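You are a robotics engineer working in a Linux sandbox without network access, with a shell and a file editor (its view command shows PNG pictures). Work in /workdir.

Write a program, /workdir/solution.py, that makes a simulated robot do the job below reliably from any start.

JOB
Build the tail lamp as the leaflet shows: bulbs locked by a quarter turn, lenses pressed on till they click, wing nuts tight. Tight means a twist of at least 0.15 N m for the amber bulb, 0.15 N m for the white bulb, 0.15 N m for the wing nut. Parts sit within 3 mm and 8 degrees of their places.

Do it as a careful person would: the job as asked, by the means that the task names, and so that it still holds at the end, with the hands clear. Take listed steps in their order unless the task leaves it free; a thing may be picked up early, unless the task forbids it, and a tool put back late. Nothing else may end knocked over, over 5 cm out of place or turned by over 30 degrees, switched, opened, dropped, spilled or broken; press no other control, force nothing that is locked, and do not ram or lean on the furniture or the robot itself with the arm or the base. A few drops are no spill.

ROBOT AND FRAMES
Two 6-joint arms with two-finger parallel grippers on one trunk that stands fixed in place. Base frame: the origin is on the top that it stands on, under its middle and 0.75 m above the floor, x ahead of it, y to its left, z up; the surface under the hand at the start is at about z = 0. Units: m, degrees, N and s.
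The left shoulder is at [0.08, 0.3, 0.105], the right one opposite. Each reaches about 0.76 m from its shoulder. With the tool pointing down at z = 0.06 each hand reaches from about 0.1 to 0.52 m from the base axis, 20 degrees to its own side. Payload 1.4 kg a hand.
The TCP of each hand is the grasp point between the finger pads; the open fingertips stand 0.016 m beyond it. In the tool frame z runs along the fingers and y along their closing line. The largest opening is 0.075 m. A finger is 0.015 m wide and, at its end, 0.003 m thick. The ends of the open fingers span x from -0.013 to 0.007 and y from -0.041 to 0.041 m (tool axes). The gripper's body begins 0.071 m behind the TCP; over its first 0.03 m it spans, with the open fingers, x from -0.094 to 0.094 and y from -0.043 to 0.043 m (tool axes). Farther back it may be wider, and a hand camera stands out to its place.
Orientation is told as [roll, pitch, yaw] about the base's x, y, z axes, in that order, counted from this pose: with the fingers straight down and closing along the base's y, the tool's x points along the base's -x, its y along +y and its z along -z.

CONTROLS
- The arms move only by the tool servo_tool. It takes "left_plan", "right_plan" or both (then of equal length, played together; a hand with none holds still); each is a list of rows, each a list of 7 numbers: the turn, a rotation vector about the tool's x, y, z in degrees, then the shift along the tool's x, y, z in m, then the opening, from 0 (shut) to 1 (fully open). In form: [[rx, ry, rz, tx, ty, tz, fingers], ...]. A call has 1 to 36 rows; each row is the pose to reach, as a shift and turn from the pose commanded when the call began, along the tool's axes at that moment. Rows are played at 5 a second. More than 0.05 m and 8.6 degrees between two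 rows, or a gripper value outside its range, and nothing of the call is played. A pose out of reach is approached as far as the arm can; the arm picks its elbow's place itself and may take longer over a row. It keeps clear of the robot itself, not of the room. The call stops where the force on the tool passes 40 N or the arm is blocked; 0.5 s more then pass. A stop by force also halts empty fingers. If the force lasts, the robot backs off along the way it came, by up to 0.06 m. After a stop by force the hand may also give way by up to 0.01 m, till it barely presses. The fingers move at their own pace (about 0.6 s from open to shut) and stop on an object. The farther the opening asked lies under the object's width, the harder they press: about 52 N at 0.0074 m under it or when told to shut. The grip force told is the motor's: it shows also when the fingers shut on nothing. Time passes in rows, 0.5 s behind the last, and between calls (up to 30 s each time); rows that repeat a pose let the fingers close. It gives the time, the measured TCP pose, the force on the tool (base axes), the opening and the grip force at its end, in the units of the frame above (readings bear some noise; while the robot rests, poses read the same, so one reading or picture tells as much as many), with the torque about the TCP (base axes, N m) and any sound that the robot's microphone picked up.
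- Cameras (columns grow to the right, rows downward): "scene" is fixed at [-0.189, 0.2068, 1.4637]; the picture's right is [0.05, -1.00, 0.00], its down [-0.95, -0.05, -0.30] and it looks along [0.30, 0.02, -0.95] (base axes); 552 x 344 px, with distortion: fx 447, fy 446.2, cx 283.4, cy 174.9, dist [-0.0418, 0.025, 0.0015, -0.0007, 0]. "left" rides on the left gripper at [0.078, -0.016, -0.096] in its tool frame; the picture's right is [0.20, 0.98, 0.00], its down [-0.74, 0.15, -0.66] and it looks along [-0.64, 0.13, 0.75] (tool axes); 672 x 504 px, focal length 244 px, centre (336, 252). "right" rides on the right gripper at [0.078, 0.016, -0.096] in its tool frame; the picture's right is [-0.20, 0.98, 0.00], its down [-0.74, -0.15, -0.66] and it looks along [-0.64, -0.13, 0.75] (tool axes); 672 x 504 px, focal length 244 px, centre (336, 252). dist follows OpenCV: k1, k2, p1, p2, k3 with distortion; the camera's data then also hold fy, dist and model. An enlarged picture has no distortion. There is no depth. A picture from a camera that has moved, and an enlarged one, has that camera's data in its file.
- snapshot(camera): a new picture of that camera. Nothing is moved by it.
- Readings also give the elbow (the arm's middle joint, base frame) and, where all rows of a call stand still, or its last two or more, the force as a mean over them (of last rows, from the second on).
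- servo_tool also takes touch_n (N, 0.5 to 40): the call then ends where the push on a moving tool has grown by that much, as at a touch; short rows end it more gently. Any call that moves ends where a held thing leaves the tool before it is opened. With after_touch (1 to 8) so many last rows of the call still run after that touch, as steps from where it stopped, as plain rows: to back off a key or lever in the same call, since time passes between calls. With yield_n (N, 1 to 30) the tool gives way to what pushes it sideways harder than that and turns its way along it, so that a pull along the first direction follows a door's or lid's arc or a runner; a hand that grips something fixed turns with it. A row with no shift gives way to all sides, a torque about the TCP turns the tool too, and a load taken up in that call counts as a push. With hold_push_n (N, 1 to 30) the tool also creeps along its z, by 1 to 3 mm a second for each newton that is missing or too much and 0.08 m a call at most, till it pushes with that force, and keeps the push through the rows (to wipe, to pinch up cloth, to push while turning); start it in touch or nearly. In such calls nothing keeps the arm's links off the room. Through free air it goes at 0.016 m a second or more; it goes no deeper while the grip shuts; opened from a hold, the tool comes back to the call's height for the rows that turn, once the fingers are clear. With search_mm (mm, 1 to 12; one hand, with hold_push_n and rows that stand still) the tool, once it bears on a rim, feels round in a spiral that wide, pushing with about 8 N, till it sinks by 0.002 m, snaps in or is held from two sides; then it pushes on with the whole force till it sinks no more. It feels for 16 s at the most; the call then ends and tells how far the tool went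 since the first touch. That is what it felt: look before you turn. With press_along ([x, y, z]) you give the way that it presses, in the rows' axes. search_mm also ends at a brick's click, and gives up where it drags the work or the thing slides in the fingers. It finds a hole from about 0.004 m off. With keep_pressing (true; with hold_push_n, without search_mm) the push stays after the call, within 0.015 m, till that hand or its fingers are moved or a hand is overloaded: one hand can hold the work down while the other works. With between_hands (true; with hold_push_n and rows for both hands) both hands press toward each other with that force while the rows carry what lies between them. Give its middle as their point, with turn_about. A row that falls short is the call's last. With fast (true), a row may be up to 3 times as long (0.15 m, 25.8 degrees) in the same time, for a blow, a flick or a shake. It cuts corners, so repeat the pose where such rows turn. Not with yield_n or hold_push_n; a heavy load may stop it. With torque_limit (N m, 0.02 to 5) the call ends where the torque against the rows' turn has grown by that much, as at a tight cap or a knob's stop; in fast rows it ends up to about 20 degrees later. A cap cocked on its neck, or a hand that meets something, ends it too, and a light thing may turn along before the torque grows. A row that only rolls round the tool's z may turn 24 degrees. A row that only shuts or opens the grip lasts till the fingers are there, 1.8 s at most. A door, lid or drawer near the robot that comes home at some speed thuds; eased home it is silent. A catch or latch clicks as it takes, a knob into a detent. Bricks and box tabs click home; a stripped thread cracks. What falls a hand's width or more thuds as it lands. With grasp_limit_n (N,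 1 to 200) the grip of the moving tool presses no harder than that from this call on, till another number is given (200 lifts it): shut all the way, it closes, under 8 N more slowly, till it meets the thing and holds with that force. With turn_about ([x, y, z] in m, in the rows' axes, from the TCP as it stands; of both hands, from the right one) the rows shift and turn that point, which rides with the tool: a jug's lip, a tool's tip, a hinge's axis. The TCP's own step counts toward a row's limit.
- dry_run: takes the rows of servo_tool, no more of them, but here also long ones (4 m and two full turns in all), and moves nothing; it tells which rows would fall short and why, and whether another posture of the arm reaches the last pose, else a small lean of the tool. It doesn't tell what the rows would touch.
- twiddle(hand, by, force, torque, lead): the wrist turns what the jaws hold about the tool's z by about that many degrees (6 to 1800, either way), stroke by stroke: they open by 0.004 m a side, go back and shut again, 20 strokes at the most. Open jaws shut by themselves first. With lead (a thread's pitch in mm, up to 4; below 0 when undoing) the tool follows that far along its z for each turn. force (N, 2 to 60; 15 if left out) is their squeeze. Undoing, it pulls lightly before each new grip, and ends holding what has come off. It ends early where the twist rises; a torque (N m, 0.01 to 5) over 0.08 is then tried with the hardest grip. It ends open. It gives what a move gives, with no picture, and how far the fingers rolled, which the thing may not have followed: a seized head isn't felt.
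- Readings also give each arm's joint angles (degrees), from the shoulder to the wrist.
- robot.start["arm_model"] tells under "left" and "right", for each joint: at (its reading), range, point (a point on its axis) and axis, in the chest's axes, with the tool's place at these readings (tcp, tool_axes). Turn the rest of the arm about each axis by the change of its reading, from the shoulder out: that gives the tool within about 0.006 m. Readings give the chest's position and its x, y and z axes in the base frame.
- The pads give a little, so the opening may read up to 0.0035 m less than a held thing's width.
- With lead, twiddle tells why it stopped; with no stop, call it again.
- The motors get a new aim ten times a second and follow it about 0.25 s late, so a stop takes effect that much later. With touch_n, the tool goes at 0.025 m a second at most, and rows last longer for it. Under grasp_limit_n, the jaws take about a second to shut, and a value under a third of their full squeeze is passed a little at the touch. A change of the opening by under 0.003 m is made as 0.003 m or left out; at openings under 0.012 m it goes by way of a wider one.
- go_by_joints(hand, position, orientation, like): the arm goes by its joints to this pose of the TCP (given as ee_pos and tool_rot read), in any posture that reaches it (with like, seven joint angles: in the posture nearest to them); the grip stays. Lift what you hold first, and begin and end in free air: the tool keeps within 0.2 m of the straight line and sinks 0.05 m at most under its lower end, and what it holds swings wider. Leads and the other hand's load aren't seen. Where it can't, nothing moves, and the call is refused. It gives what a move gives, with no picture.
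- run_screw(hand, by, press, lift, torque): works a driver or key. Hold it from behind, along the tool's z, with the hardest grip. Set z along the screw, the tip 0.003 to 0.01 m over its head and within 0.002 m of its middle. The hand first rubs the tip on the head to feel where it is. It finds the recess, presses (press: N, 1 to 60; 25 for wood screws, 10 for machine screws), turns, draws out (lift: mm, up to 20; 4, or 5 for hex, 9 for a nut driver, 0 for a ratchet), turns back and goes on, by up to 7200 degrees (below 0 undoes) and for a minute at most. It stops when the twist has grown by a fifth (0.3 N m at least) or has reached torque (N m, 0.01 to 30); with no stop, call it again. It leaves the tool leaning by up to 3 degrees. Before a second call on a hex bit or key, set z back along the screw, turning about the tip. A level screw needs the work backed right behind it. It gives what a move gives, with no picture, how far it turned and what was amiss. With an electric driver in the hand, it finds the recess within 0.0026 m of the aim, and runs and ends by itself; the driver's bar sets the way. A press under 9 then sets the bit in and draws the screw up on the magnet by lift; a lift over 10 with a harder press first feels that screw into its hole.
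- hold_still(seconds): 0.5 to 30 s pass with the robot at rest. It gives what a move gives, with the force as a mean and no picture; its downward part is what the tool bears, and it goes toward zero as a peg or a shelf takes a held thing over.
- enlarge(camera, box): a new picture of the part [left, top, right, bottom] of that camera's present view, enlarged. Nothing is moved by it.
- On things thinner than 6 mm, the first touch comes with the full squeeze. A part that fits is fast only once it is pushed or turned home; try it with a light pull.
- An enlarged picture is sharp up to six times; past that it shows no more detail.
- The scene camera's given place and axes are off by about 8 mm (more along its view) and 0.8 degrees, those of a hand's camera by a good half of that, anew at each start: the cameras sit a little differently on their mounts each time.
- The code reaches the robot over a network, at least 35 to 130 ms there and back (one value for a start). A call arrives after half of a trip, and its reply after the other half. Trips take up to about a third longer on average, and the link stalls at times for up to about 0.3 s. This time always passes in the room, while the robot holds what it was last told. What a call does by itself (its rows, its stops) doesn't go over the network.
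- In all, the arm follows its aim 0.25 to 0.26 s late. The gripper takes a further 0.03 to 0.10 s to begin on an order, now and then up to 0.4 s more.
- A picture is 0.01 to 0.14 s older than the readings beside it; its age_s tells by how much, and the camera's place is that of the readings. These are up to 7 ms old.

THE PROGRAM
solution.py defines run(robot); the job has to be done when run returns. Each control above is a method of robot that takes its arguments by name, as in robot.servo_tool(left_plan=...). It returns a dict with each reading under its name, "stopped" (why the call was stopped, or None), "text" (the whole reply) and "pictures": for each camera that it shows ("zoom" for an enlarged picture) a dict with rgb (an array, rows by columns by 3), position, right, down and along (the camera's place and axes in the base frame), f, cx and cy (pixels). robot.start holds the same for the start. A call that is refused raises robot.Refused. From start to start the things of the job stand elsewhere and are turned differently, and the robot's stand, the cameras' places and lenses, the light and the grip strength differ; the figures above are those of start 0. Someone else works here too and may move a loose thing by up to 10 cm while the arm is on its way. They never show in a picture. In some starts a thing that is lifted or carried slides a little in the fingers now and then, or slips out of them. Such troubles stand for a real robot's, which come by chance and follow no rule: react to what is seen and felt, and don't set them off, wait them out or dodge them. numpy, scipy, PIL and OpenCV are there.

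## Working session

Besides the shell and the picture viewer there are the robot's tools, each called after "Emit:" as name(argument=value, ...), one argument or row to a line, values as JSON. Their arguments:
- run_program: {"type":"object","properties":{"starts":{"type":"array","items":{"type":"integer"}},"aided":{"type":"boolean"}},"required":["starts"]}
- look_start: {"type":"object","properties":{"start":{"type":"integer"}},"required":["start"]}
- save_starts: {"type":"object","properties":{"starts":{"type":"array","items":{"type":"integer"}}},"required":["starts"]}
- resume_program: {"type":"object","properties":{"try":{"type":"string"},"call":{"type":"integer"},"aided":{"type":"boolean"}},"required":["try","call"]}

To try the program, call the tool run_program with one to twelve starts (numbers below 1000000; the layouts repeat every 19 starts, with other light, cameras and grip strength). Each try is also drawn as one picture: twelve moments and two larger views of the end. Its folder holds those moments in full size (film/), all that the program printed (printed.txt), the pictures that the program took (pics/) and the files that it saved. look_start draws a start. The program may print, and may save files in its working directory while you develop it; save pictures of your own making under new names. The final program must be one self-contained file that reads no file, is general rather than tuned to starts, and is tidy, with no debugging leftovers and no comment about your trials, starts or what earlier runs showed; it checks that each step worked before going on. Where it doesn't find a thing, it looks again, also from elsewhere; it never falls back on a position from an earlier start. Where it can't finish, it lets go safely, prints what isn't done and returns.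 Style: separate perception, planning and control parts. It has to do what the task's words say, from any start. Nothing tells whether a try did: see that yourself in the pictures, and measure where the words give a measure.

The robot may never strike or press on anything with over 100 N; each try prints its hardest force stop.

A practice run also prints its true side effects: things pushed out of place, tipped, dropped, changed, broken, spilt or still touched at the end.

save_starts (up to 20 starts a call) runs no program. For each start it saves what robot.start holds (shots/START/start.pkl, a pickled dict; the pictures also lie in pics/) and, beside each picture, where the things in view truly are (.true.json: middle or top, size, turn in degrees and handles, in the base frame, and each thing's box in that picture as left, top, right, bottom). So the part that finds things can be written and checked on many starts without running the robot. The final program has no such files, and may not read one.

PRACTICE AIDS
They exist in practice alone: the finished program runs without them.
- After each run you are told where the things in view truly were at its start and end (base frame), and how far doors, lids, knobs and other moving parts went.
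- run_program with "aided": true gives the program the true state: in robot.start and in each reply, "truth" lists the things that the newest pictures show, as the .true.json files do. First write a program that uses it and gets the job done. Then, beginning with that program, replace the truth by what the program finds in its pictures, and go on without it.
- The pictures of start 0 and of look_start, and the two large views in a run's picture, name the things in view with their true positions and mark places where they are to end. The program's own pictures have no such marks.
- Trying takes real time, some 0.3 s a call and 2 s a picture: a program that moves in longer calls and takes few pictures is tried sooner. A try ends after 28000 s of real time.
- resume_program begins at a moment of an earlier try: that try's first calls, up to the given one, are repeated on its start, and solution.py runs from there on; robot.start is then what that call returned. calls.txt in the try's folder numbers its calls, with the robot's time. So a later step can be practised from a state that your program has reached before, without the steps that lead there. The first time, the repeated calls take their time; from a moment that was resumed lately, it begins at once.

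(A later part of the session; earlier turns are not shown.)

```bash
cd /workdir && cat src/k_paths.py src/l_routes.py
```

```text
# ======================================================================================
# Planning: keeping clear
# ======================================================================================

def perch(swing, radius, height, lean=0.0, roll=0.0):
    """Joint angles for the wrist standing over a place in the arm's own plane."""
    q = solve_chain(pose((radius, 0, height), tool_axes(0, lean)))
    q[0], q[5] = swing, roll
    return q


def arm_blocks(arm):
    T, points, _ = chain(arm.joints)
    points, tool = apply(arm.foot, points), arm.foot @ T
    return [beam(a, b, 0.05) for a, b in zip(points[1:4], points[2:5])] + [
        Block(tool @ pose((-0.005, 0, -0.09)), (0.11, 0.07, 0.11), 0.03)]


class Space:
    """The room that one arm has, with its present opening and load, among a list of blocks."""

    TRAVEL_GAP = 0.014

    def __init__(self, arm, blocks, width, load=None):
        self.arm, self.foot, self.blocks = arm, arm.foot, blocks
        self.balls = gripper_balls(width) if load is None else np.vstack([gripper_balls(width), load])
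        self.offset = arm.calibration.of(arm.side, Calibration.OFFSET)
        self.centres = np.array([piece.pose[:3, 3] for piece in blocks])
        self.extents = np.array([np.abs(piece.pose[:3, :3]) @ piece.half for piece in blocks])

    def room(self, q):
        """How far the joints are from their ends and the elbow from being straight."""
        return np.minimum(joint_room(q - self.offset), np.nan_to_num(q[..., 2] - 22 * DEG, nan=-1))

    def gaps(self, q, enough=0.04):
        """The least distance to anything for each row of joint angles, up to what is enough."""
        T, points, axes = chain(q)
        hand = self.balls[:, :3] @ T[:, :3, :3].transpose(0, 2, 1) + T[:, None, :3, 3]
        shares = np.array([0, 0.25, 0.5, 0.75, 1.0])[:, None]
        links = np.concatenate([points[:, 2:3] + shares * (points[:, 3:4] - points[:, 2:3]), points[:, 4:5],
                                points[:, 4:5] + 0.045 * axes[:, 4:5]], 1)
        centres = apply(self.foot, np.concatenate([hand, links], 1))
        radii = np.r_[self.balls[:, 3], [0.045] * 7]
        upper = (points[:, 2] - points[:, 1])[:, None]
        along = np.clip(((hand - points[:, 1:2]) * upper).sum(-1) / UPPER_ARM[2] ** 2, 0, 1)
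        own = norm(hand - points[:, 1:2] - along[..., None] * upper) - self.balls[:, 3] - 0.042
        gap = np.minimum(np.minimum((centres[..., 2] - radii).min(1), own.min(1)), enough)
        low, high = (centres - radii[:, None]).min(1), (centres + radii[:, None]).max(1)
        for piece, centre, extent in zip(self.blocks, self.centres, self.extents):
            near = np.flatnonzero(np.maximum(low - centre - extent, centre - extent - high).max(1) < gap)
            if len(near):
                gap[near] = np.minimum(gap[near], (piece.distance(centres[near]) - radii).min(1))
        return gap

    def passable(self, a, b, ends):
        """Whether the straight joint move is free; near an end of the journey less room is asked."""
        count = int(np.abs((b - a) * (0.55, 0.5, 0.4, 0.3, 0.22, 0.15)).sum() / 0.012) + 2
        q = np.linspace(a, b, count)
        asked = np.full(count, self.TRAVEL_GAP)
        for end, gap in ends:
            asked = np.minimum(asked, gap - 1.5 * MM + 0.03 * np.abs(q - end).max(1))
        return (self.gaps(q, self.TRAVEL_GAP + MM) >= asked).all()

    def path(self, start, goal):
        """Joint angles to pass on a free way, by a lazy search over perches; None if there is none."""
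        ends = list(zip((start, goal), self.gaps(np.array([start, goal]))))
        if self.passable(start, goal, ends):
            return [goal]
        random = np.random.default_rng(1)
        nodes = [solve_chain(shifted(chain(q)[0], EZ * rise)) for q in (start, goal) for rise in (0.02, 0.05, 0.08)]
        for _ in range(90):
            between = start + (goal - start) * np.clip(random.uniform(-0.3, 1.3), 0, 1)
            lean = max(0, random.uniform(-0.6, 0.9))
            nodes.append(perch(between[0] + random.normal(0, 0.15), random.uniform(0.15, 0.4) + 0.1 * lean,
                               random.uniform(0.13, 0.18) + 0.14 * lean, lean, between[5] * random.choice([1, 1, 0])))
        nodes = np.array(nodes)
        nodes = nodes[self.room(nodes) > 2 * DEG]
        nodes = np.vstack([start, goal, nodes[self.gaps(nodes) > self.TRAVEL_GAP]])
        cost = norm((nodes[:, None] - nodes) * (1, 1, 1, 0.6, 0.5, 0.4)) + 0.1
        queue, came_from, checks = [(0.0, 0.0, 0, 0)], {}, 0
        while queue and checks < 500:
            _, spent, node, before = heapq.heappop(queue)
            if node in came_from:
                continue
            checks += 1
            if node and not self.passable(nodes[before], nodes[node], ends):
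                continue
            came_from[node] = before
            if node == 1:
                way = [1]
                while came_from[way[-1]]:
                    way.append(came_from[way[-1]])
                return list(nodes[way[::-1]])
            for other in range(1, len(nodes)):
                if other not in came_from:
                    total = spent + cost[node, other]
                    heapq.heappush(queue, (total + 1.5 * cost[other, 1], total, other, node))
        return None


# ======================================================================================
# Planning: grasps, and stops on the way where one grasp will not do
# ======================================================================================

@dataclass
class Hop:
    """One carry: an arm takes the part with a grasp and puts it down at a pose."""
    arm: object
    grasp: Grasp
    source: np.ndarray
    target: np.ndarray
    final: bool


class Planner:
    HOVER = 0.035
    HOP_COST = 6.0

    def __init__(self, bench, calibration, arms):
        self.bench, self.calibration, self.arms = bench, calibration, arms

    def other(self, arm):
        return self.arms[SIDES[1 - SIDES.index(arm.side)]]

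    def blocks(self, *without):
        return (self.bench.blocks(*without) + [piece.placed(self.calibration.base) for piece in ROBOT_BLOCKS]
                + [piece.placed(self.calibration.foot(side)) for side in SIDES for piece in FOOT_BLOCKS])

    def space(self, arm, *without, alone=False):
        """The room of an arm as it is now; alone leaves out the other arm."""
        load = arm.load
        balls = load and np.c_[apply(load.pose, load.part.kind.balls[:, :3]), load.part.kind.balls[:, 3]]
        blocks = self.blocks(load and load.part, *without) + ([] if alone else arm_blocks(self.other(arm)))
        return Space(arm, blocks, max(arm.width, arm.opening), balls)

    def posture_costs(self, space, tools, rise=HOVER, least=0.5 * MM):
        """What speaks against standing at each tool pose and coming down to it; infinite where it cannot be."""
        raised = tools + pose(EZ * rise) - np.eye(4)
        low, high = space.arm.joints_for(tools), space.arm.joints_for(raised)
        room = np.minimum(space.room(low), space.room(high))
        costs = np.full(len(tools), np.inf)
        able = np.flatnonzero((room > 2.5 * DEG) & (tools[:, 2, 2] < -0.5))
        gap = np.full(len(tools), -1.0)
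        if len(able):
            gap[able] = space.gaps(low[able], 0.006)
            able = able[gap[able] > least]
        if len(able):
            able = able[space.gaps((low[able] + high[able]) / 2, 0.006) > least]
            costs[able] = (0.8 * np.arccos(np.minimum(-tools[able, 2, 2], 1)) + np.exp(-room[able] / (6 * DEG))
                           + np.exp(-gap[able] / 0.002) + 0.1 * low[able, 5] ** 2)
        return costs

    def grasp_costs(self, arm, part, placings, putting):
        """Cost and best twin pose, for each placing of a part and each of its grasps."""
        kind, blocks = part.kind, self.blocks(part)
        twins = [kind.twins(T) for T in placings]
        ends = np.cumsum([len(some) for some in twins])
        everyone = np.vstack(twins)
        costs = np.empty((len(everyone), len(kind.grasps)))
        for index, grasp in enumerate(kind.grasps):
            opening = min(grasp.opening, grasp.width + 0.008) if putting else grasp.opening
            costs[:, index] = self.posture_costs(Space(arm, blocks, opening), everyone @ grasp.tool) + grasp.cost / 2
        split = np.split(costs, ends[:-1])
        return np.array([some.min(0) for some in split]), [t[some.argmin(0)] for t, some in zip(twins, split)]

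    def free_spots(self, part, count):
        """Places on the table, between the arms and well clear of all else."""
        base = self.calibration.base
        spots = apply(base, [(x, y, 0.01) for x in np.arange(0.12, 0.46, 0.02) for y in np.arange(-0.5, 0.51, 0.02)])
        clear = np.min([piece.distance(spots) for piece in self.blocks(part)], 0) - min(part.kind.reach, 0.05)
        ranges = np.array([norm(spots - self.calibration.foot(side)[:3, 3]) for side in SIDES])
        merit = (np.minimum(clear, 0.05) - 0.15 * np.abs(ranges - 0.33).max(0) - 0.05 * norm(spots)
                 - 10 * (clear < 0.018))
        chosen = []
        while len(chosen) < count and merit.max() > -5:
            chosen.append(spots[merit.argmax()])
            merit[norm(spots - chosen[-1]) < 0.065] = -10
        return chosen

    def stops(self, part, count):
        """Poses in which the part can be put down on the way."""
        kind, blocks, found = part.kind, self.blocks(part), []
        for spot in self.free_spots(part, count):
            for rest in kind.rests:
                period = 2 * np.pi if tilt_of(rest) > 30 * DEG else 2 * np.pi / (kind.folds or 24)
                found += [flat(*spot[:2], yaw) @ rest for yaw in np.arange(0, period - 1e-6, 30 * DEG)]
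        balls = np.array([apply(T, kind.balls[:, :3]) for T in found]).reshape(len(found), -1, 3)
        clear = np.min([(piece.distance(balls) - kind.balls[:, 3]).min(1) for piece in blocks], 0)
        return [T for T, gap in zip(found, clear) if gap > 0.012]

    def route(self, part, goal, avoid=()):
        """The first hop of the cheapest way of a part to its goal; without a goal, to any free place."""
        kind, arms = part.kind, list(self.arms.values())

        def table(placings, putting):
            costs, poses = zip(*(self.grasp_costs(arm, part, placings, putting) for arm in arms))
            return np.stack(costs, 1), poses

        def hop(costs, poses, placing, final):
            side, index = np.unravel_index(costs.argmin(), costs.shape)
            return Hop(arms[side], kind.grasps[index], sources[side][0][index], poses[side][placing][index], final)

        (take,), sources = table([part.pose], False)
        for failed in avoid:
            take[arms.index(failed.arm), [grasp is failed.grasp for grasp in kind.grasps]] += 1.5
        if not np.isfinite(take).any():
            raise Trouble(f"no hand can take the {kind.name} where it lies")
        if goal is not None:
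            (fit,), goals = table([goal], True)
            fit[:, [not grasp.fitting for grasp in kind.grasps]] = np.inf
            if np.isfinite(take + fit).any():
                return hop(take + fit, goals, 0, True)
        for count in (5, 14, 40):
            stops = self.stops(part, count)
            if not stops:
                continue
            put, poses = table(stops, False)
            get = table([kind.settled(T) for T in stops], False)[0] if len(kind.rests) > 1 else put
            onward = np.zeros(len(stops)) if goal is None else (get + fit).min((1, 2))
            onward = np.minimum(onward, self.HOP_COST + (get + (put + onward[:, None, None]).min(0)).min((1, 2)))
            total = take + put + onward[:, None, None]
            if np.isfinite(total).any():
                best = total.min((1, 2)).argmin()
                return hop(total[best], poses, best, False)
        raise Trouble(f"no way was found to bring the {kind.name} to its place")

    def outlooks(self, arm, point, distances=(0.08, 0.11, 0.15, 0.2), leans=(0, -0.25, 0.3, 0.6), like=None):
        """Joint angles from which the arm's camera sees a point beyond its fingertips, best first."""
        axes = [(tool_axes(yaw, lean), lean) for yaw in np.arange(24) * 15 * DEG for lean in leans]
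        tools = np.array([pose(point - distance * R[:, 2], R) for distance in distances for R, _ in axes])
        costs = np.array([1.5 * max(lean, 0) + 4 * distance for distance in distances for _, lean in axes])
        space, q = self.space(arm, alone=True), arm.joints_for(tools)
        able = np.flatnonzero(space.room(q) > 4 * DEG)
        if len(able):
            able = able[space.gaps(q[able]) > Space.TRAVEL_GAP]
        roll = q[able, 5] - (0 if like is None else like[5])
        return q[able[np.argsort(costs[able] + 0.3 * np.abs(roll))]]

    def parking(self, arm):
        """Joint angles with the hand drawn in and turned away from the other arm."""
        outward = 1 if arm.side == "left" else -1
        q = np.array([perch(outward * swing * DEG, radius, 0.16) for swing in (60, 80, 40, 100, 120, 20)
                      for radius in (0.17, 0.14)])
        return q[self.space(arm, alone=True).gaps(q, 0.04).argmax()]
```

```bash
cd /workdir && cat src/m_arm.py src/n_hands.py src/z_job.py
```

```text
# ======================================================================================
# Control: one soft arm
# ======================================================================================

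class Interrupted(Trouble):
    """The robot ended a move early."""


class Arm:
    """Moves an arm in true joint angles.

    The robot is only told shifts, so the aim of the motors is kept here. A joint rests short of its aim by
    its friction; that slack is learnt and added to every move. A force is made by aiming beyond the contact.
    """

    STIFFNESS = np.array([80.0, 80.0, 80.0, 17.0, 17.0, 17.0])
    FRICTION = np.array([0.6, 1.3, 1.0, 0.8, 0.7, 0.8]) * DEG
    TAP_GAIN = np.array([0.42, 0.6, 0.6, 0.42, 0.42, 0.42])
    EASE = 0.25 * DEG

    def __init__(self, robot, side, calibration):
        self.robot, self.side, self.calibration = robot, side, calibration
        self.friction = {way: self.FRICTION.copy() for way in (-1, 1)}
        self.opening = FULL_OPENING
        self.correction = np.eye(4)
        self.load = None
        self.read(robot.start)
        self.aim, self.aim_known = self.reading.copy(), False

    # ---- state

    def read(self, reply):
        """Takes the readings; the tool's pose is finer than the joint angles and refines them."""
        angles = np.delete(reply[self.side + "_joint angles"], 2)
        q = (angles - JOINT_ZERO) * JOINT_SIGN[self.side] * DEG
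        tool = pose(np.subtract(reply[self.side + "_ee_pos"], self.calibration.feet[self.side]),
                    Rotation.from_euler("xyz", reply[self.side + "_tool_rot"], degrees=True).as_matrix() @ TOOL_DOWN)
        scale = np.array([1, 1, 1, 10, 10, 10])
        J, error = jacobian(q) * scale[:, None], difference(tool, chain(q)[0]) * scale
        self.reading = q + np.linalg.solve(J.T @ J + np.eye(6), J.T @ error)
        self.width = reply[self.side + "_width"]
        self.force = np.array(reply[self.side + "_ft_force"])
        self.torque = np.array(reply[self.side + "_torque"])
        self.said = reply.get("text", "")

    @property
    def foot(self):
        return self.correction @ self.calibration.foot(self.side)

    @property
    def joints(self):
        return self.calibration.true_joints(self.side, self.reading, self.aim)

    @property
    def tool(self):
        return self.foot @ chain(self.joints)[0]

    @property
    def slack(self):
        return self.aim - self.motor_angles(self.joints)

    def motor_angles(self, q):
        return q - self.calibration.joint_error(self.side, q)

    def joints_for(self, tools):
        return solve_chain(inv(self.foot) @ tools)

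    def jacobian(self, point=None):
        return np.kron(np.eye(2), self.foot[:3, :3]) @ jacobian(self.joints, point)

    # ---- aims

    def take_aim(self):
        """Sets the motors' aim to a known one, where the arm stands."""
        if self.aim_known:
            return
        aim = np.clip(self.reading, JOINT_LOW + DEG, JOINT_HIGH - DEG)
        tool = chain(aim)[0]
        try:
            self.read(self.robot.go_by_joints(
                hand=self.side, position=(tool[:3, 3] + self.calibration.feet[self.side]).tolist(),
                orientation=Rotation.from_matrix(tool[:3, :3] @ TOOL_DOWN).as_euler("xyz", degrees=True).tolist()))
            self.aim, self.aim_known = aim, True
        except self.robot.Refused:
            pass

    def rows_through(self, aims, pace, turn):
        """The aims of the rows that lead through these aims, easing in and out."""
        corners = np.clip(np.vstack([self.aim, aims]), JOINT_LOW + 0.3 * DEG, JOINT_HIGH - 0.3 * DEG)
        fine = np.vstack([corners[:1]] + [np.linspace(a, b, 9)[1:] for a, b in zip(corners, corners[1:])])
        T = chain(fine)[0]
        turned = norm(rotvec(T[1:, :3, :3] @ T[:-1, :3, :3].transpose(0, 2, 1)))
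        moved = np.maximum(norm(np.diff(T[:, :3, 3], axis=0)), 0.2 * np.abs(np.diff(fine, axis=0)).max(1))
        run = np.r_[0, np.cumsum(np.maximum(moved / pace, turned / turn) + 1e-9)]
        count = int(np.ceil(run[-1])) + (run[-1] > 2)
        steps = np.ones(count)
        steps[[0, -1]] = 0.5
        at = np.cumsum(steps) / steps.sum() * run[-1]
        return np.stack([np.interp(at, run, column) for column in fine.T], 1)

    def play(self, rows, **options):
        """Plays one row for each aim."""
        for first in range(0, len(rows), 20):
            part = rows[first:first + 20]
            steps = inv(chain(self.aim)[0]) @ chain(part)[0]
            plan = np.c_[rotvec(steps) / DEG, steps[:, :3, 3], np.full(len(part), self.opening / FULL_OPENING)]
            reply = self.robot.servo_tool(**{self.side + "_plan": plan.tolist()}, **options)
            self.read(reply)
            self.aim = np.array(part[-1])
            if reply["stopped"]:
                self.aim, self.aim_known = self.reading.copy(), False
                raise Interrupted(reply["stopped"])

    def steer(self, aims, pace=0.03, turn=7 * DEG, rest=1):
        rows = self.rows_through(np.atleast_2d(aims), pace, turn)
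        self.play(np.vstack([rows] + [rows[-1]] * rest))

    def grip(self, opening, force=200):
        self.opening = float(np.clip(opening, 0, FULL_OPENING))
        self.play([self.aim] * 3, grasp_limit_n=force)

    def relax(self):
        """Takes all push off the joints."""
        self.steer(self.motor_angles(self.joints), pace=0.012)

    # ---- moves

    def friction_toward(self, way):
        return np.where(way > 0, self.friction[1], -self.friction[-1])

    def learn_friction(self, way, moved):
        slack = self.slack
        for sign in (-1, 1):
            usable = (way == sign) & (moved * sign > 0.1 * DEG) & (slack * sign > 0.2 * DEG) & (slack * sign < 2.4 * DEG)
            self.friction[sign][usable] += 0.6 * (slack * sign - self.friction[sign])[usable]

    def follow(self, path, pace=0.03, turn=7 * DEG, rest=1, learn=True):
        """Moves through the joint angles of a path, leading each joint by its friction."""
        start = anchor = last = self.joints
        slack, way, aims = self.slack, np.zeros(6), []
        for q in path:
            going = np.abs(q - anchor) > 0.15 * DEG
            turning = going & (np.sign(q - anchor) != way)
            way, anchor = np.where(going, np.sign(q - anchor), way), np.where(going, q, anchor)
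            if turning.any():
                start = np.where(turning, last, start)
                slack = np.where(turning, self.friction_toward(way), slack)
                aims.append(self.motor_angles(last) + np.where(turning, 0.8, 1) * slack)
            aims.append(self.motor_angles(q) + slack)
            last = q
        self.steer(aims, pace, turn, rest)
        if learn:
            self.learn_friction(way, self.joints - start)

    def line_to(self, goal, step=0.006):
        """Joint angles along the straight way of the tool to a pose."""
        start = self.tool
        change = difference(goal, start)
        count = int(max(norm(change[3:]) / step, norm(change[:3]) / (4 * DEG))) + 1
        path = self.joints_for(np.array([nudged(start, change * k / count) for k in range(1, count + 1)]))
        if np.isnan(path).any() or np.abs(np.diff(np.vstack([self.joints, path]), axis=0)).max() > 25 * DEG:
            raise Trouble("the way is out of reach")
        return path

    def glide(self, goal, pace=0.012, **options):
        self.follow(self.line_to(goal), pace, **options)

    def tap(self, change, extra=0.0):
        """Turns joints by less than they would slip by themselves, with one short pulse; it leaves them at ease."""
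        way = np.sign(change)
        ease = np.clip(np.where(way != 0, way, self.aim - self.reading), -self.EASE, self.EASE)
        pulse = 1.35 * self.friction_toward(way) + way * extra + change / self.TAP_GAIN
        self.play([self.reading + np.where(way != 0, pulse, ease), self.reading + ease])

    def settle(self, goal, point=(0, 0, 0), tolerance=0.4 * MM, height=1.2 * MM, heading=1.0 * DEG, tries=10):
        """Brings a point that rides with the tool to where it lies when the tool is at the goal.

        The heavy joints make coarser steps, so the wrist makes up for what they leave over.
        """
        scale = np.array([1 / (2 * DEG), 1 / (2 * DEG), 1 / heading, 1 / tolerance, 1 / tolerance, 1 / height])
        extra = np.zeros((6, 2))
        for attempt in range(tries + 1):
            error = difference(goal @ pose(point), self.tool @ pose(point)) * scale
            there = max(norm(error[3:5]), np.abs(error).max()) < 1
            if attempt == tries or (there and np.abs(self.aim - self.reading).max() < 2 * self.EASE):
                return there
            J, change = self.jacobian(point) * scale[:, None], np.zeros(6)
            for joints in () if there else ([3, 4, 5], [1, 3, 4, 5], [1, 2, 3, 4, 5], [0, 1, 2, 3, 4, 5]):
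                change[joints] = np.linalg.lstsq(J[:, joints], error, rcond=None)[0]
                if np.abs(error - J @ change).max() < 0.7:
                    break
            if np.abs(change).max() > 12 * DEG:
                raise Trouble("the arm is far from where it should be")
            if np.abs(change).max() > 1.3 * DEG:
                self.follow([self.joints + change], 0.006)
                continue
            change[np.abs(change * norm(J.T)) < 0.3] = 0
            before, slot = self.joints, (np.arange(6), (change > 0).astype(int))
            self.tap(change, extra[slot])
            short = np.abs(change) - np.sign(change) * (self.joints - before)
            extra[slot] = np.clip(extra[slot] + 0.7 * short / self.TAP_GAIN, -0.8 * DEG, 1.5 * DEG)


# ======================================================================================
# Control: going, taking and putting down
# ======================================================================================

class Hands:
    """The basic skills. One arm works at a time while the other is parked."""

    def __init__(self, arms, planner, eyes):
        self.arms, self.planner, self.eyes = arms, planner, eyes
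        self.working = set()

    def travel(self, arm, goal):
        other = self.planner.other(arm)
        if other.side in self.working:
            self.park(other)
        self.working.add(arm.side)
        self.move(arm, goal)

    def move(self, arm, goal):
        arm.take_aim()
        arm.correction = np.eye(4)
        path = self.planner.space(arm).path(arm.joints, goal)
        if path is None:
            raise Trouble("no free way was found")
        arm.follow(path, rest=2)

    def park(self, arm):
        self.move(arm, self.planner.parking(arm))
        self.working.discard(arm.side)

    def travel_to(self, arm, tool):
        arm.correction = np.eye(4)
        goal = arm.joints_for(tool)
        if not joint_room(goal) > 0:
            raise Trouble("the place is out of reach")
        self.travel(arm, goal)

    def look_at(self, arm, point, like=None):
        """Brings the camera over a point; tells whether it could."""
        arm.correction = np.eye(4)
        outlooks = self.planner.outlooks(arm, point, like=like)
        if len(outlooks):
            self.travel(arm, outlooks[0])
        return len(outlooks) > 0

    def rise(self, arm, height, pace=0.012):
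        arm.glide(shifted(arm.tool, EZ * height), pace)

    def close_on(self, arm, part, grasp):
        arm.grip(0, part.kind.squeeze)
        if not grasp.width - 4.5 * MM < arm.width < grasp.width + 2.5 * MM:
            arm.grip(grasp.opening)
            self.rise(arm, Planner.HOVER)
            raise Trouble(f"the fingers did not close well on the {part.kind.name}")

    def take(self, arm, part, grasp, source):
        """Grips a part that has been measured, and lifts it."""
        twin = inv(part.pose) @ source
        arm.opening = grasp.opening
        self.travel_to(arm, shifted(source @ grasp.tool, EZ * Planner.HOVER))
        arm.glide(shifted(source @ grasp.tool, EZ * 0.018), rest=2)
        fit = self.eyes.measure(arm, part, 1.5 * MM, 1.5 * DEG, 0.8 * MM)
        if fit.score < Eyes.GOOD:
            self.rise(arm, 0.02)
            raise Trouble(f"the {part.kind.name} is not where it was")
        goal = part.pose @ twin @ grasp.tool
        arm.glide(goal, 0.006)
        arm.settle(goal, tolerance=1.2 * MM, height=1.0 * MM, heading=1.5 * DEG, tries=3)
        self.close_on(arm, part, grasp)
        held = inv(arm.tool) @ part.pose @ twin
        meant = inv(grasp.tool)
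        held[:3, :3] = rot(EY * rotvec(held[:3, :3] @ meant[:3, :3].T)[1]) @ meant[:3, :3]
        held[1, 3] = meant[1, 3]
        arm.load = Load(part, grasp, held, arm.width)
        self.rise(arm, Planner.HOVER)

    def let_go(self, arm, opening):
        load = arm.load
        load.part.pose = arm.tool @ load.pose
        arm.grip(opening)
        arm.load = None

    def sink(self, arm, depth, point):
        """Lowers the tool by the shoulder alone, which does not sway it. Gives how far it went."""
        before = apply(arm.tool, point)[2]
        arm.follow([arm.joints + np.eye(6)[1] * depth / -arm.jacobian(point)[5, 1]], 0.003, rest=2, learn=False)
        return before - apply(arm.tool, point)[2]

    def push(self, arm, force, point, seconds=1.0):
        """Builds up a downward push at a point that rides with the tool."""
        load = arm.jacobian(point)[5] * -force / Arm.STIFFNESS
        aim = arm.motor_angles(arm.joints) + load
        aim[1] += arm.friction[1][1]
        arm.steer(aim, 0.012, rest=int(seconds * 5))

    def put_down(self, arm, target):
        """Sets the load on the table."""
        load = arm.load
        self.travel_to(arm, shifted(target @ inv(load.pose), EZ * Planner.HOVER))
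        self.eyes.measure_load(arm, self.eyes.view(arm, apply(arm.tool @ load.pose, load.part.kind.middle),
                                                   max(0.045, 1.2 * load.part.kind.reach)))
        arm.glide(shifted(target @ inv(load.pose), EZ * 0.003), 0.008)
        self.sink(arm, 0.005, load.pose[:3, 3])
        arm.relax()
        self.let_go(arm, load.grasp.opening)
        settled = load.part.kind.settled(load.part.pose)
        load.part.pose = settled if tilt_of(target) < 30 * DEG else pose((*settled[:2, 3], target[2, 3]), target[:3, :3])
        self.rise(arm, Planner.HOVER)


# ======================================================================================
# The job
# ======================================================================================

class Job:
    def __init__(self, robot):
        self.robot = robot
        self.calibration = Calibration({"left": np.array((0.06, 0.3, 0)), "right": np.array((0.06, -0.3, 0))})
        self.bench = Bench()
        self.arms = {side: Arm(robot, side, self.calibration) for side in SIDES}
        self.eyes = Eyes(robot, self.bench, self.calibration)
        self.planner = Planner(self.bench, self.calibration, self.arms)
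        self.hands = Hands(self.arms, self.planner, self.eyes)
```

```bash
cd /workdir && for f in exp/h.py exp/truthmap.py exp/init_truth.py exp/y0.py exp/y1.py exp/y2.py mk.py show.py rec.py lib.py; do echo "### $f"; cat $f; done
```

```text
### exp/h.py
import pickle,time,io,base64,zlib,traceback,re
np.set_printoptions(precision=2,suppress=True,linewidth=200)
K6=np.array([57.3]*3+[1e3]*3)
OUT=open('out.txt','w')
class Tap:
    n=0;clock=0;last=None
    def __init__(s,robot): s.r=robot;s.start=robot.start;s.Refused=robot.Refused
    def __getattr__(s,name):
        f=getattr(s.r,name)
        def call(**kw):
            Tap.n+=1;r=f(**kw);Tap.clock=r.get('clock',Tap.clock);Tap.last=r
            extra=[l for l in r.get('text','').split('\n') if name not in('snapshot','enlarge') and l.strip() and not re.match(r'\s*(left|right|chest|clock|truth)',l)]
            if extra or r.get('stopped'): P('   <<',name,r.get('stopped'),' | '.join(extra)[:400])
            return r
        return call
def P(*a): print(f'{Tap.n:4d} {Tap.clock:6.1f}',*a,file=OUT,flush=True)
def D6(T,G=np.eye(4)): return difference(T,G)*K6
def _globals():
    g={}
    for k in KINDS.values():
        g['k'+k.name]=k
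        for i,gr in enumerate(k.grasps): g[f'g{k.name}{i}']=gr
    g['HOUSING']=HOUSING
    for c in(Calibration,Arm,Bench,Thing,Load,Block,Solid,Grasp): g['c'+c.__name__]=c
    return g
def dump(job,name):
    ids={id(v):k for k,v in _globals().items()};ids[id(job.robot)]='robot'
    class Pk(pickle.Pickler):
        def persistent_id(s,o): return ids.get(id(o))
    b=io.BytesIO();Pk(b).dump(dict(n=Tap.n,cal=job.calibration.__dict__,bench=job.bench.__dict__,arms={h:{k:v for k,v in a.__dict__.items() if k!='calibration'} for h,a in job.arms.items()},working=job.hands.working,more=getattr(job,'more',None)))
    open(f'ck_{Tap.n:04d}_{name}.bin','wb').write(zlib.compress(b.getvalue()));P('CHECKPOINT',name)
def restore(job,blob):
    g=_globals();g['robot']=job.robot
    class Up(pickle.Unpickler):
        def persistent_load(s,k): return g[k]
    d=Up(io.BytesIO(zlib.decompress(base64.b64decode(blob)))).load()
    Tap.n=d['n'];job.calibration.__dict__.update(d['cal']);job.bench.__dict__.update(d['bench']);job.hands.working=d['working'];job.more=d['more']
    for h,a in job.arms.items(): a.__dict__.update(d['arms'][h])
REC=[]
def skey(so):
    if so is HOUSING: return 'HOUSING'
    if so is PALM: return 'PALM'
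    for k,f in FINGERS.items():
        if so is f: return f'FINGERS[{k}]'
    for n,k in KINDS.items():
        if so is k.solids: return f'KINDS[{n!r}].solids'
        if so is k.standing_solids: return f'KINDS[{n!r}].standing_solids'
    return '[]'
_fit=fit_outline;DRAW=[True]
def fit_outline(views,T,solids,scene,steps,pivot=None,reaches=None):
    f=_fit(views,T,solids,scene,steps,pivot,reaches)
    if DRAW[0]:
        name='housing' if solids is HOUSING else next((k.name.replace(' ','_') for k in KINDS.values() if solids is k.solids or solids is k.standing_solids),'other')
        v=views[0];P('     fit',name,f.count,round(f.score,2),f.step*K6)
        REC.append(dict(n=Tap.n,name=name,jpg=cv2.imencode('.jpg',v.rgb.astype(np.uint8),[1,95])[1],f=v.focal,c=v.centre,cam=v.pose.copy(),grip=[(a,skey(b)) for a,b in v.gripper],T=T,solids=skey(solids),scene=[(a,skey(b)) for a,b in scene],steps=steps,pivot=pivot,out=f.pose,score=f.score))
        im=v.rgb.astype(np.uint8).copy();o=Outline(v,f.pose,solids,scene,4)
        if len(o.points):
            d,w=o.edges(4)
            for p,e,t in zip(o.pixels,d,w): cv2.circle(im,(int(p[0]*4),int(p[1]*4)),4,(0,0,255) if t>.3 and abs(e)<1.5 else (255,0,0),-1,shift=2)
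        cv2.imwrite(f'f{Tap.n:04d}_{name}.jpg',im[...,::-1],[1,88])
    return f
def trace(cls,*names):
    for name in names:
        def wrap_(f,name=name):
            def g(*a,**k):
                try: r=f(*a,**k)
                except Trouble as e: P('  !!',name,e);raise
                P('  ',name,r if isinstance(r,(bool,float,np.floating,np.bool_,str,tuple)) else '');return r
            return g
        setattr(cls,name,wrap_(getattr(cls,name)))
def state(arm,tag=''):
    P('  ST',tag,'tcp',arm.tool[:3,3]*1e3,'w',round(arm.width*1e3,1),'slack',arm.slack/DEG,'F',arm.force,'T',arm.torque,*(['load',D6(arm.tool@arm.load.pose)] if arm.load else []))
def shot(job,arm,around=None,reach=.06,tag='shot'):
    v=job.eyes.view(arm,around,reach);cv2.imwrite(f'f{Tap.n:04d}_{tag}.jpg',v.rgb.astype(np.uint8)[...,::-1],[1,90]);return v
def run(robot):
    job=Job(Tap(robot))
    try:
        if CK: restore(job,CK)
        experiment(job)
    except Exception: P(traceback.format_exc());print(traceback.format_exc()[-600:])
    P('END');pickle.dump(REC,open('rec.pkl','wb'))
### exp/truthmap.py
KINDS={'lens seal':SEAL,'reflector':REFLECTOR,'wire guard':GUARD,'wing nut':NUT,**{k.name:k for k in(AMBER_BULB,WHITE_BULB,AMBER_LENS,RED_LENS,WHITE_LENS)}}
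def things_from_truth(tr,H):
    out=[]
    for o in tr:
        T=inv(H)@flat(*o['centre'][:2],o['yaw']*DEG);k=KINDS.get(o['name'])
        if k is None: out.append(Thing(T,blocks=[block(o['size'][0]/2,o['size'][1]/2,0,o['foot_top_z'][1])]));continue
        if k in(SEAL,GUARD): T=T@flat(0,0,np.pi/2)
        T=T@k.rests[0] if o['tilt']>45 else T@pose(EZ*max(0,o['foot_top_z'][0]))
        out.append(Thing(T,k))
    out.append(Thing(flat(.125,.115),blocks=[block(.03,.07,0,.004)]+[block(.034,.004,0,.012,y=y) for y in(-.054,.054)],solids=[Solid(slab(.03,.07,0,.004),'wood')]))
    out.append(Thing(flat(0,.295),blocks=[block(.078,.018,0,.016)],solids=[Solid(slab(.078,.018,0,.0155),'wood')]))
    out.append(Thing(flat(.174,0),blocks=[Block(pose(R0*.14+R1*.05,rot(EY*.47)),(.05,.29,.15)) for R0,R1 in[(rot(EY*.47)[:,2],rot(EY*.47)[:,0])]]))
    return out
### exp/init_truth.py
def init_truth(job):
    tr=job.robot.start['truth'];se=[o for o in tr if o['name']=='lens seal'][0]
    H=flat(*se['centre'][:2],np.radians(se['yaw']+90))@pose((-.125,-.115,0));job.calibration.start_from(inv(H))
    job.bench.things+=things_from_truth(tr,H)
    for a in job.arms.values(): job.hands.park(a)
    for h,arm in job.arms.items():
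        q=np.vstack([job.planner.outlooks(arm,np.array((0,y,.03)),(.11,.14,.2),(0,.35,.7)) for y in(-.06,.06)])
        pick=[0]
        while len(pick)<min(6,len(q)): pick.append(int(np.argmax(norm((q[:,None]-q[pick])*(1,1,1,1,1,.5)).min(1))))
        for k,qq in enumerate(sorted(q[pick],key=lambda q:q[5])):
            job.hands.travel(arm,qq);job.eyes.anchor(arm,job.eyes.view(arm))
            if k==2: job.eyes.measure_fingertips(arm)
        for part in job.bench.things:
            if part.kind and min(SIDES,key=lambda k:norm(part.middle-job.calibration.foot(k)[:3,3]))==h and tilt_of(part.pose)>1 and job.hands.look_at(arm,part.middle):
                v=job.eyes.view(arm,part.middle,.04);DRAW[0]=False
                fs=[job.eyes.fit_part(arm,v,part,flat(*part.middle[:2],y)@flat(*-apply(part.kind.rests[0],part.kind.middle)[:2])@part.kind.rests[0],freedom((0,0,15*DEG),(.004,.004,0))) for y in np.arange(12)*30*DEG]
                DRAW[0]=True;part.pose=max(fs,key=lambda f:f.score).pose;P(part.kind.name,np.array([f.score for f in fs]))
                part.pose=job.eyes.fit_part(arm,v,part,part.pose,freedom((0,0,2*DEG),(.001,.001,0))).pose
### exp/y0.py
trace(Hands,'take','close_on','sink','put_down');trace(Arm,'settle')
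def sight(job,arm,at,reach=.06):
    v=job.eyes.view(arm,at,reach);job.eyes.anchor(arm,v);job.eyes.measure_load(arm,v);state(arm,'sight')
def line_up(job,arm,goal,mouth,hover,tol=.5*MM,heading=1*DEG,reach=.06,looks=3):
    load=arm.load;H=job.hands;at=apply(goal,load.part.kind.middle)+EZ*mouth/2
    def above(h):
        point=load.pose[:3,3];J=arm.jacobian(point)[:,1]
        return nudged(shifted(goal,EZ*mouth),J/J[5]*h)@inv(load.pose)
    H.travel_to(arm,shifted(goal@inv(load.pose),EZ*(mouth+hover)));sight(job,arm,at,reach)
    arm.glide(above(.004),.008,rest=2)
    for k in range(looks):
        sight(job,arm,at,reach);n=Tap.n
        arm.settle(above(.003),load.pose[:3,3],tol,heading=heading);state(arm,'settled')
        if Tap.n==n: break
def carry(job,part,goal):
    for k in range(4):
        hop=job.planner.route(part,goal);P('HOP',part.kind.name,hop.arm.side,hop.final,D6(hop.source@hop.grasp.tool,pose(axes=TOOL_DOWN)),D6(hop.target@hop.grasp.tool,pose(axes=TOOL_DOWN)))
        twin=inv(part.pose)@hop.source
        job.hands.look_at(hop.arm,part.middle,hop.arm.joints_for(hop.source@hop.grasp.tool))
        job.eyes.measure(hop.arm,part,3*MM,3*DEG)
        job.hands.take(hop.arm,part,hop.grasp,part.pose@twin);state(hop.arm,'taken')
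        if hop.final: return hop.arm,hop.target
        job.hands.put_down(hop.arm,hop.target)
def builtin(arm,rows=5,**kw):
    r=arm.robot.servo_tool(**{arm.side+'_plan':[[0,0,0,0,0,0,arm.opening/FULL_OPENING]]*rows},**kw);arm.read(r);arm.aim,arm.aim_known=arm.reading.copy(),False;return r
def height(arm): return (arm.tool@arm.load.pose)[2,3]
def insert(job,arm,goal,mouth,hover,forces,heading=1*DEG,reach=.06):
    pt=arm.load.pose[:3,3]
    for k in range(3):
        line_up(job,arm,goal,mouth,hover,tol=.4*MM,heading=heading,reach=reach)
        job.hands.sink(arm,.007,pt);state(arm,'sunk')
        for f in forces:
            if height(arm)<goal[2,3]+mouth-.003: return True
            job.hands.push(arm,f,pt,.4);state(arm,f'push{f}')
        if height(arm)<goal[2,3]+mouth-.003: return True
        sight(job,arm,apply(goal,EZ*mouth),reach);arm.relax();job.hands.rise(arm,.012)
    raise Trouble('not in')
def check(job,arm,part,goal,reach=.06):
    v=job.eyes.view(arm,apply(goal,part.kind.middle),reach);part.pose=goal;job.eyes.anchor(arm,v)
    f=job.eyes.fit_part(arm,v,part,goal,freedom(1*DEG,1.5*MM));P('CHECK',part.kind.name,D6(f.pose,goal));part.fitted=True
def nearest(job,kind,goal): return min(job.bench.loose(kind),key=lambda p:norm(p.pose[:3,3]-goal[:3,3]))
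### exp/y1.py
trace(Hands,'travel','take','close_on','sink','put_down');trace(Arm,'settle')
def line_up(job,arm,goal,mouth,hover,tol=.4*MM,heading=1*DEG,reach=.06):
    load=arm.load;H=job.hands;E=job.eyes
    def sight():
        v=E.view(arm,apply(goal,load.part.kind.middle)+EZ*mouth/2,reach);E.anchor(arm,v);E.measure_load(arm,v);state(arm,'sight')
    def above(h):
        point=load.pose[:3,3];J=arm.jacobian(point)[:,1]
        return nudged(shifted(goal,EZ*mouth),J/J[5]*h)@inv(load.pose)
    H.travel_to(arm,shifted(goal@inv(load.pose),EZ*(mouth+hover)));sight()
    arm.glide(above(.004),.008,rest=2)
    for k in range(4):
        sight();n=Tap.n
        arm.settle(above(.003),load.pose[:3,3],tol,heading=heading);state(arm,'settled')
        if Tap.n==n: break
def carry(job,part,goal):
    for k in range(4):
        hop=job.planner.route(part,goal);P('HOP',hop.arm.side,hop.final,part.kind.grasps.index(hop.grasp) if 0 else D6(hop.source@hop.grasp.tool,pose(axes=TOOL_DOWN)),D6(hop.target@hop.grasp.tool,pose(axes=TOOL_DOWN)))
        twin=inv(part.pose)@hop.source
        job.hands.look_at(hop.arm,part.middle,hop.arm.joints_for(hop.source@hop.grasp.tool))
        job.eyes.measure(hop.arm,part,3*MM,3*DEG)
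        job.hands.take(hop.arm,part,hop.grasp,part.pose@twin);state(hop.arm,'taken')
        if hop.final: return hop.arm,hop.target
        job.hands.put_down(hop.arm,hop.target)
def experiment(job):
    init_truth(job);dump(job,'init')
    part=job.bench.loose(SEAL)[0]
    arm,goal=carry(job,part,flat(0,0,0,.037));dump(job,'sealheld')
    goal[2,3]=FLOOR
    line_up(job,arm,goal,.010,.02,heading=.4*DEG,reach=.11);dump(job,'sealup')
    for k in range(3):
        job.hands.sink(arm,.004,arm.load.pose[:3,3]);state(arm,'sunk');v=job.eyes.view(arm,EZ*.04,.11);job.eyes.anchor(arm,v);job.eyes.measure_load(arm,v);state(arm,'seen')
    arm.relax();job.hands.let_go(arm,.024);job.hands.rise(arm,.04);v=job.eyes.view(arm,EZ*.04,.11);job.eyes.anchor(arm,v)
    f=job.eyes.fit_part(arm,v,part,goal,freedom(1*DEG,2*MM));P(D6(f.pose,goal));part.pose=f.pose;part.fitted=True;dump(job,'seal')
### exp/y2.py
def experiment(job):
    arm=job.arms['left'];goal=flat(0,0,0,FLOOR);part=arm.load.part;pt=arm.load.pose[:3,3]
    insert(job,arm,goal,.008,.014,(5,10),.4*DEG,.11)
    job.hands.push(arm,5,pt);state(arm,'down');arm.relax();job.hands.let_go(arm,.022);job.hands.rise(arm,.035);check(job,arm,part,goal,.11);dump(job,'seal')
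    for y in SOCKETS:
        goal=flat(0,y,0,FLOOR);part=nearest(job,REFLECTOR,goal)
        arm,goal=carry(job,part,shifted(goal,EZ*.002));goal[2,3]=FLOOR;pt=arm.load.pose[:3,3];dump(job,'held')
        insert(job,arm,goal,.014,.015,(4,8),5*DEG)
        arm.glide(goal@inv(arm.load.pose),.006);state(arm,'glid');job.hands.push(arm,5,pt);state(arm,'down');arm.relax()
        job.hands.let_go(arm,.053);job.hands.rise(arm,.035);check(job,arm,part,goal);dump(job,'refl')
### mk.py
"""python3 mk.py exp/x.py [runs/NNN_startS ckname]: builds the experiment, optionally with a checkpoint."""
import sys,glob,base64,build
ck=None
if len(sys.argv)>2:
    f=sorted(glob.glob(glob.glob(f'runs/{sys.argv[2]}*')[0]+f'/ck_*{sys.argv[3]}*.bin'))[-1];print(f);ck=base64.b64encode(open(f,'rb').read()).decode()
s=build.build('exp/truthmap.py','exp/h.py','exp/init_truth.py','exp/y0.py',sys.argv[1])+f'\nCK={ck!r}\n'
compile(s,'solution.py','exec');open('solution.py','w').write(s)
### show.py
"""python3 show.py RUN cols scale pattern...  -> tmp/a.png"""
import sys,glob,os
from PIL import Image,ImageDraw
r=glob.glob(f'/workdir/runs/{sys.argv[1]}*')[0];cols=int(sys.argv[2]);sc=float(sys.argv[3]);fs=[]
for p in sys.argv[4:]:
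    if '-' in p and p.replace('-','').isdigit():
        a,b=map(int,p.split('-'));fs+=[f for f in sorted(glob.glob(r+'/f[0-9]*.jpg')) if a<=int(os.path.basename(f)[1:].split('_')[0])<=b]
    else: fs+=sorted(glob.glob(f'{r}/{p}' if '/' in p else f'{r}/f*{p}*.jpg'))
w,h=int(672*sc),int(504*sc);M=Image.new('RGB',(w*cols,h*(-(-len(fs)//cols))));d=ImageDraw.Draw(M)
for k,f in enumerate(fs):
    im=Image.open(f).convert('RGB');s=min(w/im.width,h/im.height);M.paste(im.resize((int(im.width*s),int(im.height*s)),Image.LANCZOS),(k%cols*w,k//cols*h));d.text((k%cols*w+3,k//cols*h+3),os.path.basename(f)[:-4],fill=(255,0,255))
M.save('/workdir/tmp/a.png');print(len(fs))
### rec.py
from lib import *
exec(open('/workdir/exp/truthmap.py').read())
def recs(run):
    out=[]
    for r in pickle.load(open(glob.glob(f'/workdir/runs/{run}*/rec.pkl')[0],'rb')):
        r['view']=View(dict(rgb=cv2.imdecode(r['jpg'],1),f=r['f'],cx=r['c'][0]+.5,cy=r['c'][1]+.5),r['cam'],[(a,eval(b)) for a,b in r['grip']])
        r['solids']=eval(r['solids']);r['scene']=[(a,eval(b)) for a,b in r['scene']];out.append(r)
    return out
def refit(r,**k): return fit_outline([r['view']],k.get('T',r['T']),r['solids'],r['scene'],k.get('steps',r['steps']),r['pivot'])
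### lib.py
import glob,pickle,json,time,sys
for _f in sorted(glob.glob('/workdir/src/*.py')): exec(compile(open(_f).read(),_f,'exec'))
from dev import start,truth,loadpic
from PIL import Image
np.set_printoptions(precision=2,suppress=True,linewidth=170)
K6=np.array([57.3]*3+[1e3]*3)
def draw(view,T,solids,scene=(),sc=1.5,reach=4,im=None):
    if im is None: im=cv2.resize(view.rgb.astype(np.uint8),None,fx=sc,fy=sc,interpolation=cv2.INTER_CUBIC)
    o=Outline(view,T,solids,scene,4)
    if len(o.points):
        d,w=o.edges(reach)
        for p,e,t in zip(o.pixels,d,w):
            q=(p+.5)*sc-.5
            cv2.circle(im,(int(q[0]*4),int(q[1]*4)),4,(0,0,255) if t>.3 and abs(e)<1.5 else (255,0,0),-1,shift=2)
    return im
def grid(ims,cols,out='/workdir/tmp/a.png',sc=1):
    h=max(i.shape[0] for i in ims);w=max(i.shape[1] for i in ims);rows=-(-len(ims)//cols);M=np.zeros((h*rows,w*cols,3),np.uint8)
    for k,i in enumerate(ims): M[k//cols*h:k//cols*h+i.shape[0],k%cols*w:k%cols*w+i.shape[1]]=i
    if sc!=1: M=cv2.resize(M,None,fx=sc,fy=sc,interpolation=cv2.INTER_AREA)
    Image.fromarray(M).save(out)
def truth_housing(tr):
    s=[o for o in tr if o['name']=='lens seal'][0]
    return flat(*s['centre'][:2],np.radians(s['yaw']+90))@pose((-.125,-.115,0))
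```

```bash
cd /workdir && ls runs/015_start17 | head -30; ls tmp | head -50; ls *.py; python3 mk.py exp/y2.py 009 sealheld
```

```text
calls.txt
ck_0072_seal.bin
ck_0081_held.bin
ck_0108_refl.bin
ck_0120_held.bin
ck_0143_refl.bin
ck_0155_held.bin
ck_0190_refl.bin
f0052_housing.jpg
f0052_seal.jpg
f0054_housing.jpg
f0054_seal.jpg
f0062_housing.jpg
f0062_seal.jpg
f0064_housing.jpg
f0064_seal.jpg
f0072_housing.jpg
f0072_seal.jpg
f0074_reflector.jpg
f0077_reflector.jpg
f0083_housing.jpg
f0083_reflector.jpg
f0085_housing.jpg
f0085_reflector.jpg
f0096_housing.jpg
f0096_reflector.jpg
f0098_housing.jpg
f0098_reflector.jpg
f0108_housing.jpg
f0108_reflector.jpg
S.pkl
a.png
b.png
c.png
cal.pkl
d.png
keep.pkl
an1.py
an2.py
an3.py
an4.py
an5.py
an6.py
build.py
dev.py
eng.py
lib.py
mk.py
mont.py
rec.py
sf.py
sf2.py
sf3.py
show.py
solution.py
t1.py
t10.py
t2.py
t3.py
t4.py
t5.py
t6.py
t7.py
t8.py
t9.py
runs/009_start17/ck_0050_sealheld.bin
```

Emit:
resume_program(
  try="009_start17",
  call=50,
)

```text
start 17: the program ran to its end; ended at 172 s after 61 calls; force stops 0; side effects: tl seal is still touched; picture: runs/016_start17/film.png
truly, at the start (base frame, m): lens seal middle [0.455, 0.095, 0.014], turned -90.0 degrees; reflector middle [0.127, -0.094, 0.007], turned -162.0 degrees; reflector middle [0.479, 0.256, 0.007], turned -113.0 degrees; reflector middle [0.141, -0.012, 0.007], turned 15.0 degrees; wire guard middle [0.435, -0.196, 0.032], turned -86.0 degrees; amber bulb middle [0.243, 0.372, 0.011], turned 152.0 degrees; white bulb middle [0.322, 0.373, 0.011], turned 46.0 degrees; white bulb middle [0.398, 0.233, 0.011], turned -179.0 degrees; amber lens middle [0.305, -0.319, 0.026], turned -134.0 degrees; red lens middle [0.317, -0.466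, 0.026], turned -62.0 degrees; white lens middle [0.194, -0.177, 0.026], turned -82.0 degrees; wing nut middle [0.254, -0.049, 0.009], turned -77.0 degrees; wing nut middle [0.209, -0.054, 0.007], turned 27.0 degrees; slider block middle [0.42, -0.545, 0.009], turned -90.0 degrees; slider block middle [0.36, -0.545, 0.009], turned -90.0 degrees; cross pin middle [0.281, -0.545, 0.015], turned -90.0 degrees
truly, at the end (base frame, m): lens seal middle [0.261, 0.329, 0.15], turned -24.0 degrees; reflector middle [0.127, -0.094, 0.007], turned -162.0 degrees; reflector middle [0.479, 0.256, 0.007], turned -113.0 degrees; reflector middle [0.33, 0.042, 0.039], turned 45.0 degrees; wire guard middle [0.435, -0.196, 0.032], turned -86.0 degrees; amber bulb middle [0.243, 0.372, 0.011], turned 152.0 degrees; white bulb middle [0.322, 0.373, 0.011], turned 46.0 degrees; white bulb middle [0.398, 0.233, 0.011], turned -179.0 degrees; amber lens middle [0.305, -0.319, 0.026], turned -134.0 degrees; red lens middle [0.317, -0.466, 0.026], turned -62.0 degrees; white lens middle [0.194, -0.177, 0.026], turned -82.0 degrees; wing nut middle [0.254, -0.049, 0.009], turned -77.0 degrees
ne 1719, in experiment
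    arm,goal=carry(job,part,shifted(goal,EZ*.002));goal[2,3]=FLOOR;pt=arm.load.pose[:3,3];dump(job,'held')
             ~~~~~^^^^^^^^^^^^^^^^^^^^^^^^^^^^^^^^
  File "solution.py", line 1690, in carry
    job.hands.take(hop.arm,part,hop.grasp,part.pose@twin);state(hop.arm,'taken')
    ~~~~~~~~~~~~~~^^^^^^^^^^^^^^^^^^^^^^^^^^^^^^^^^^^^^^^
  File "solution.py", line 1632, in g
    try: r=f(*a,**k)
           ~^^^^^^^^
  File "solution.py", line 1491, in take
    raise Trouble(f"the {part.kind.name} is not where it was")
<run_path>.Trouble: the reflector is not where it was
```

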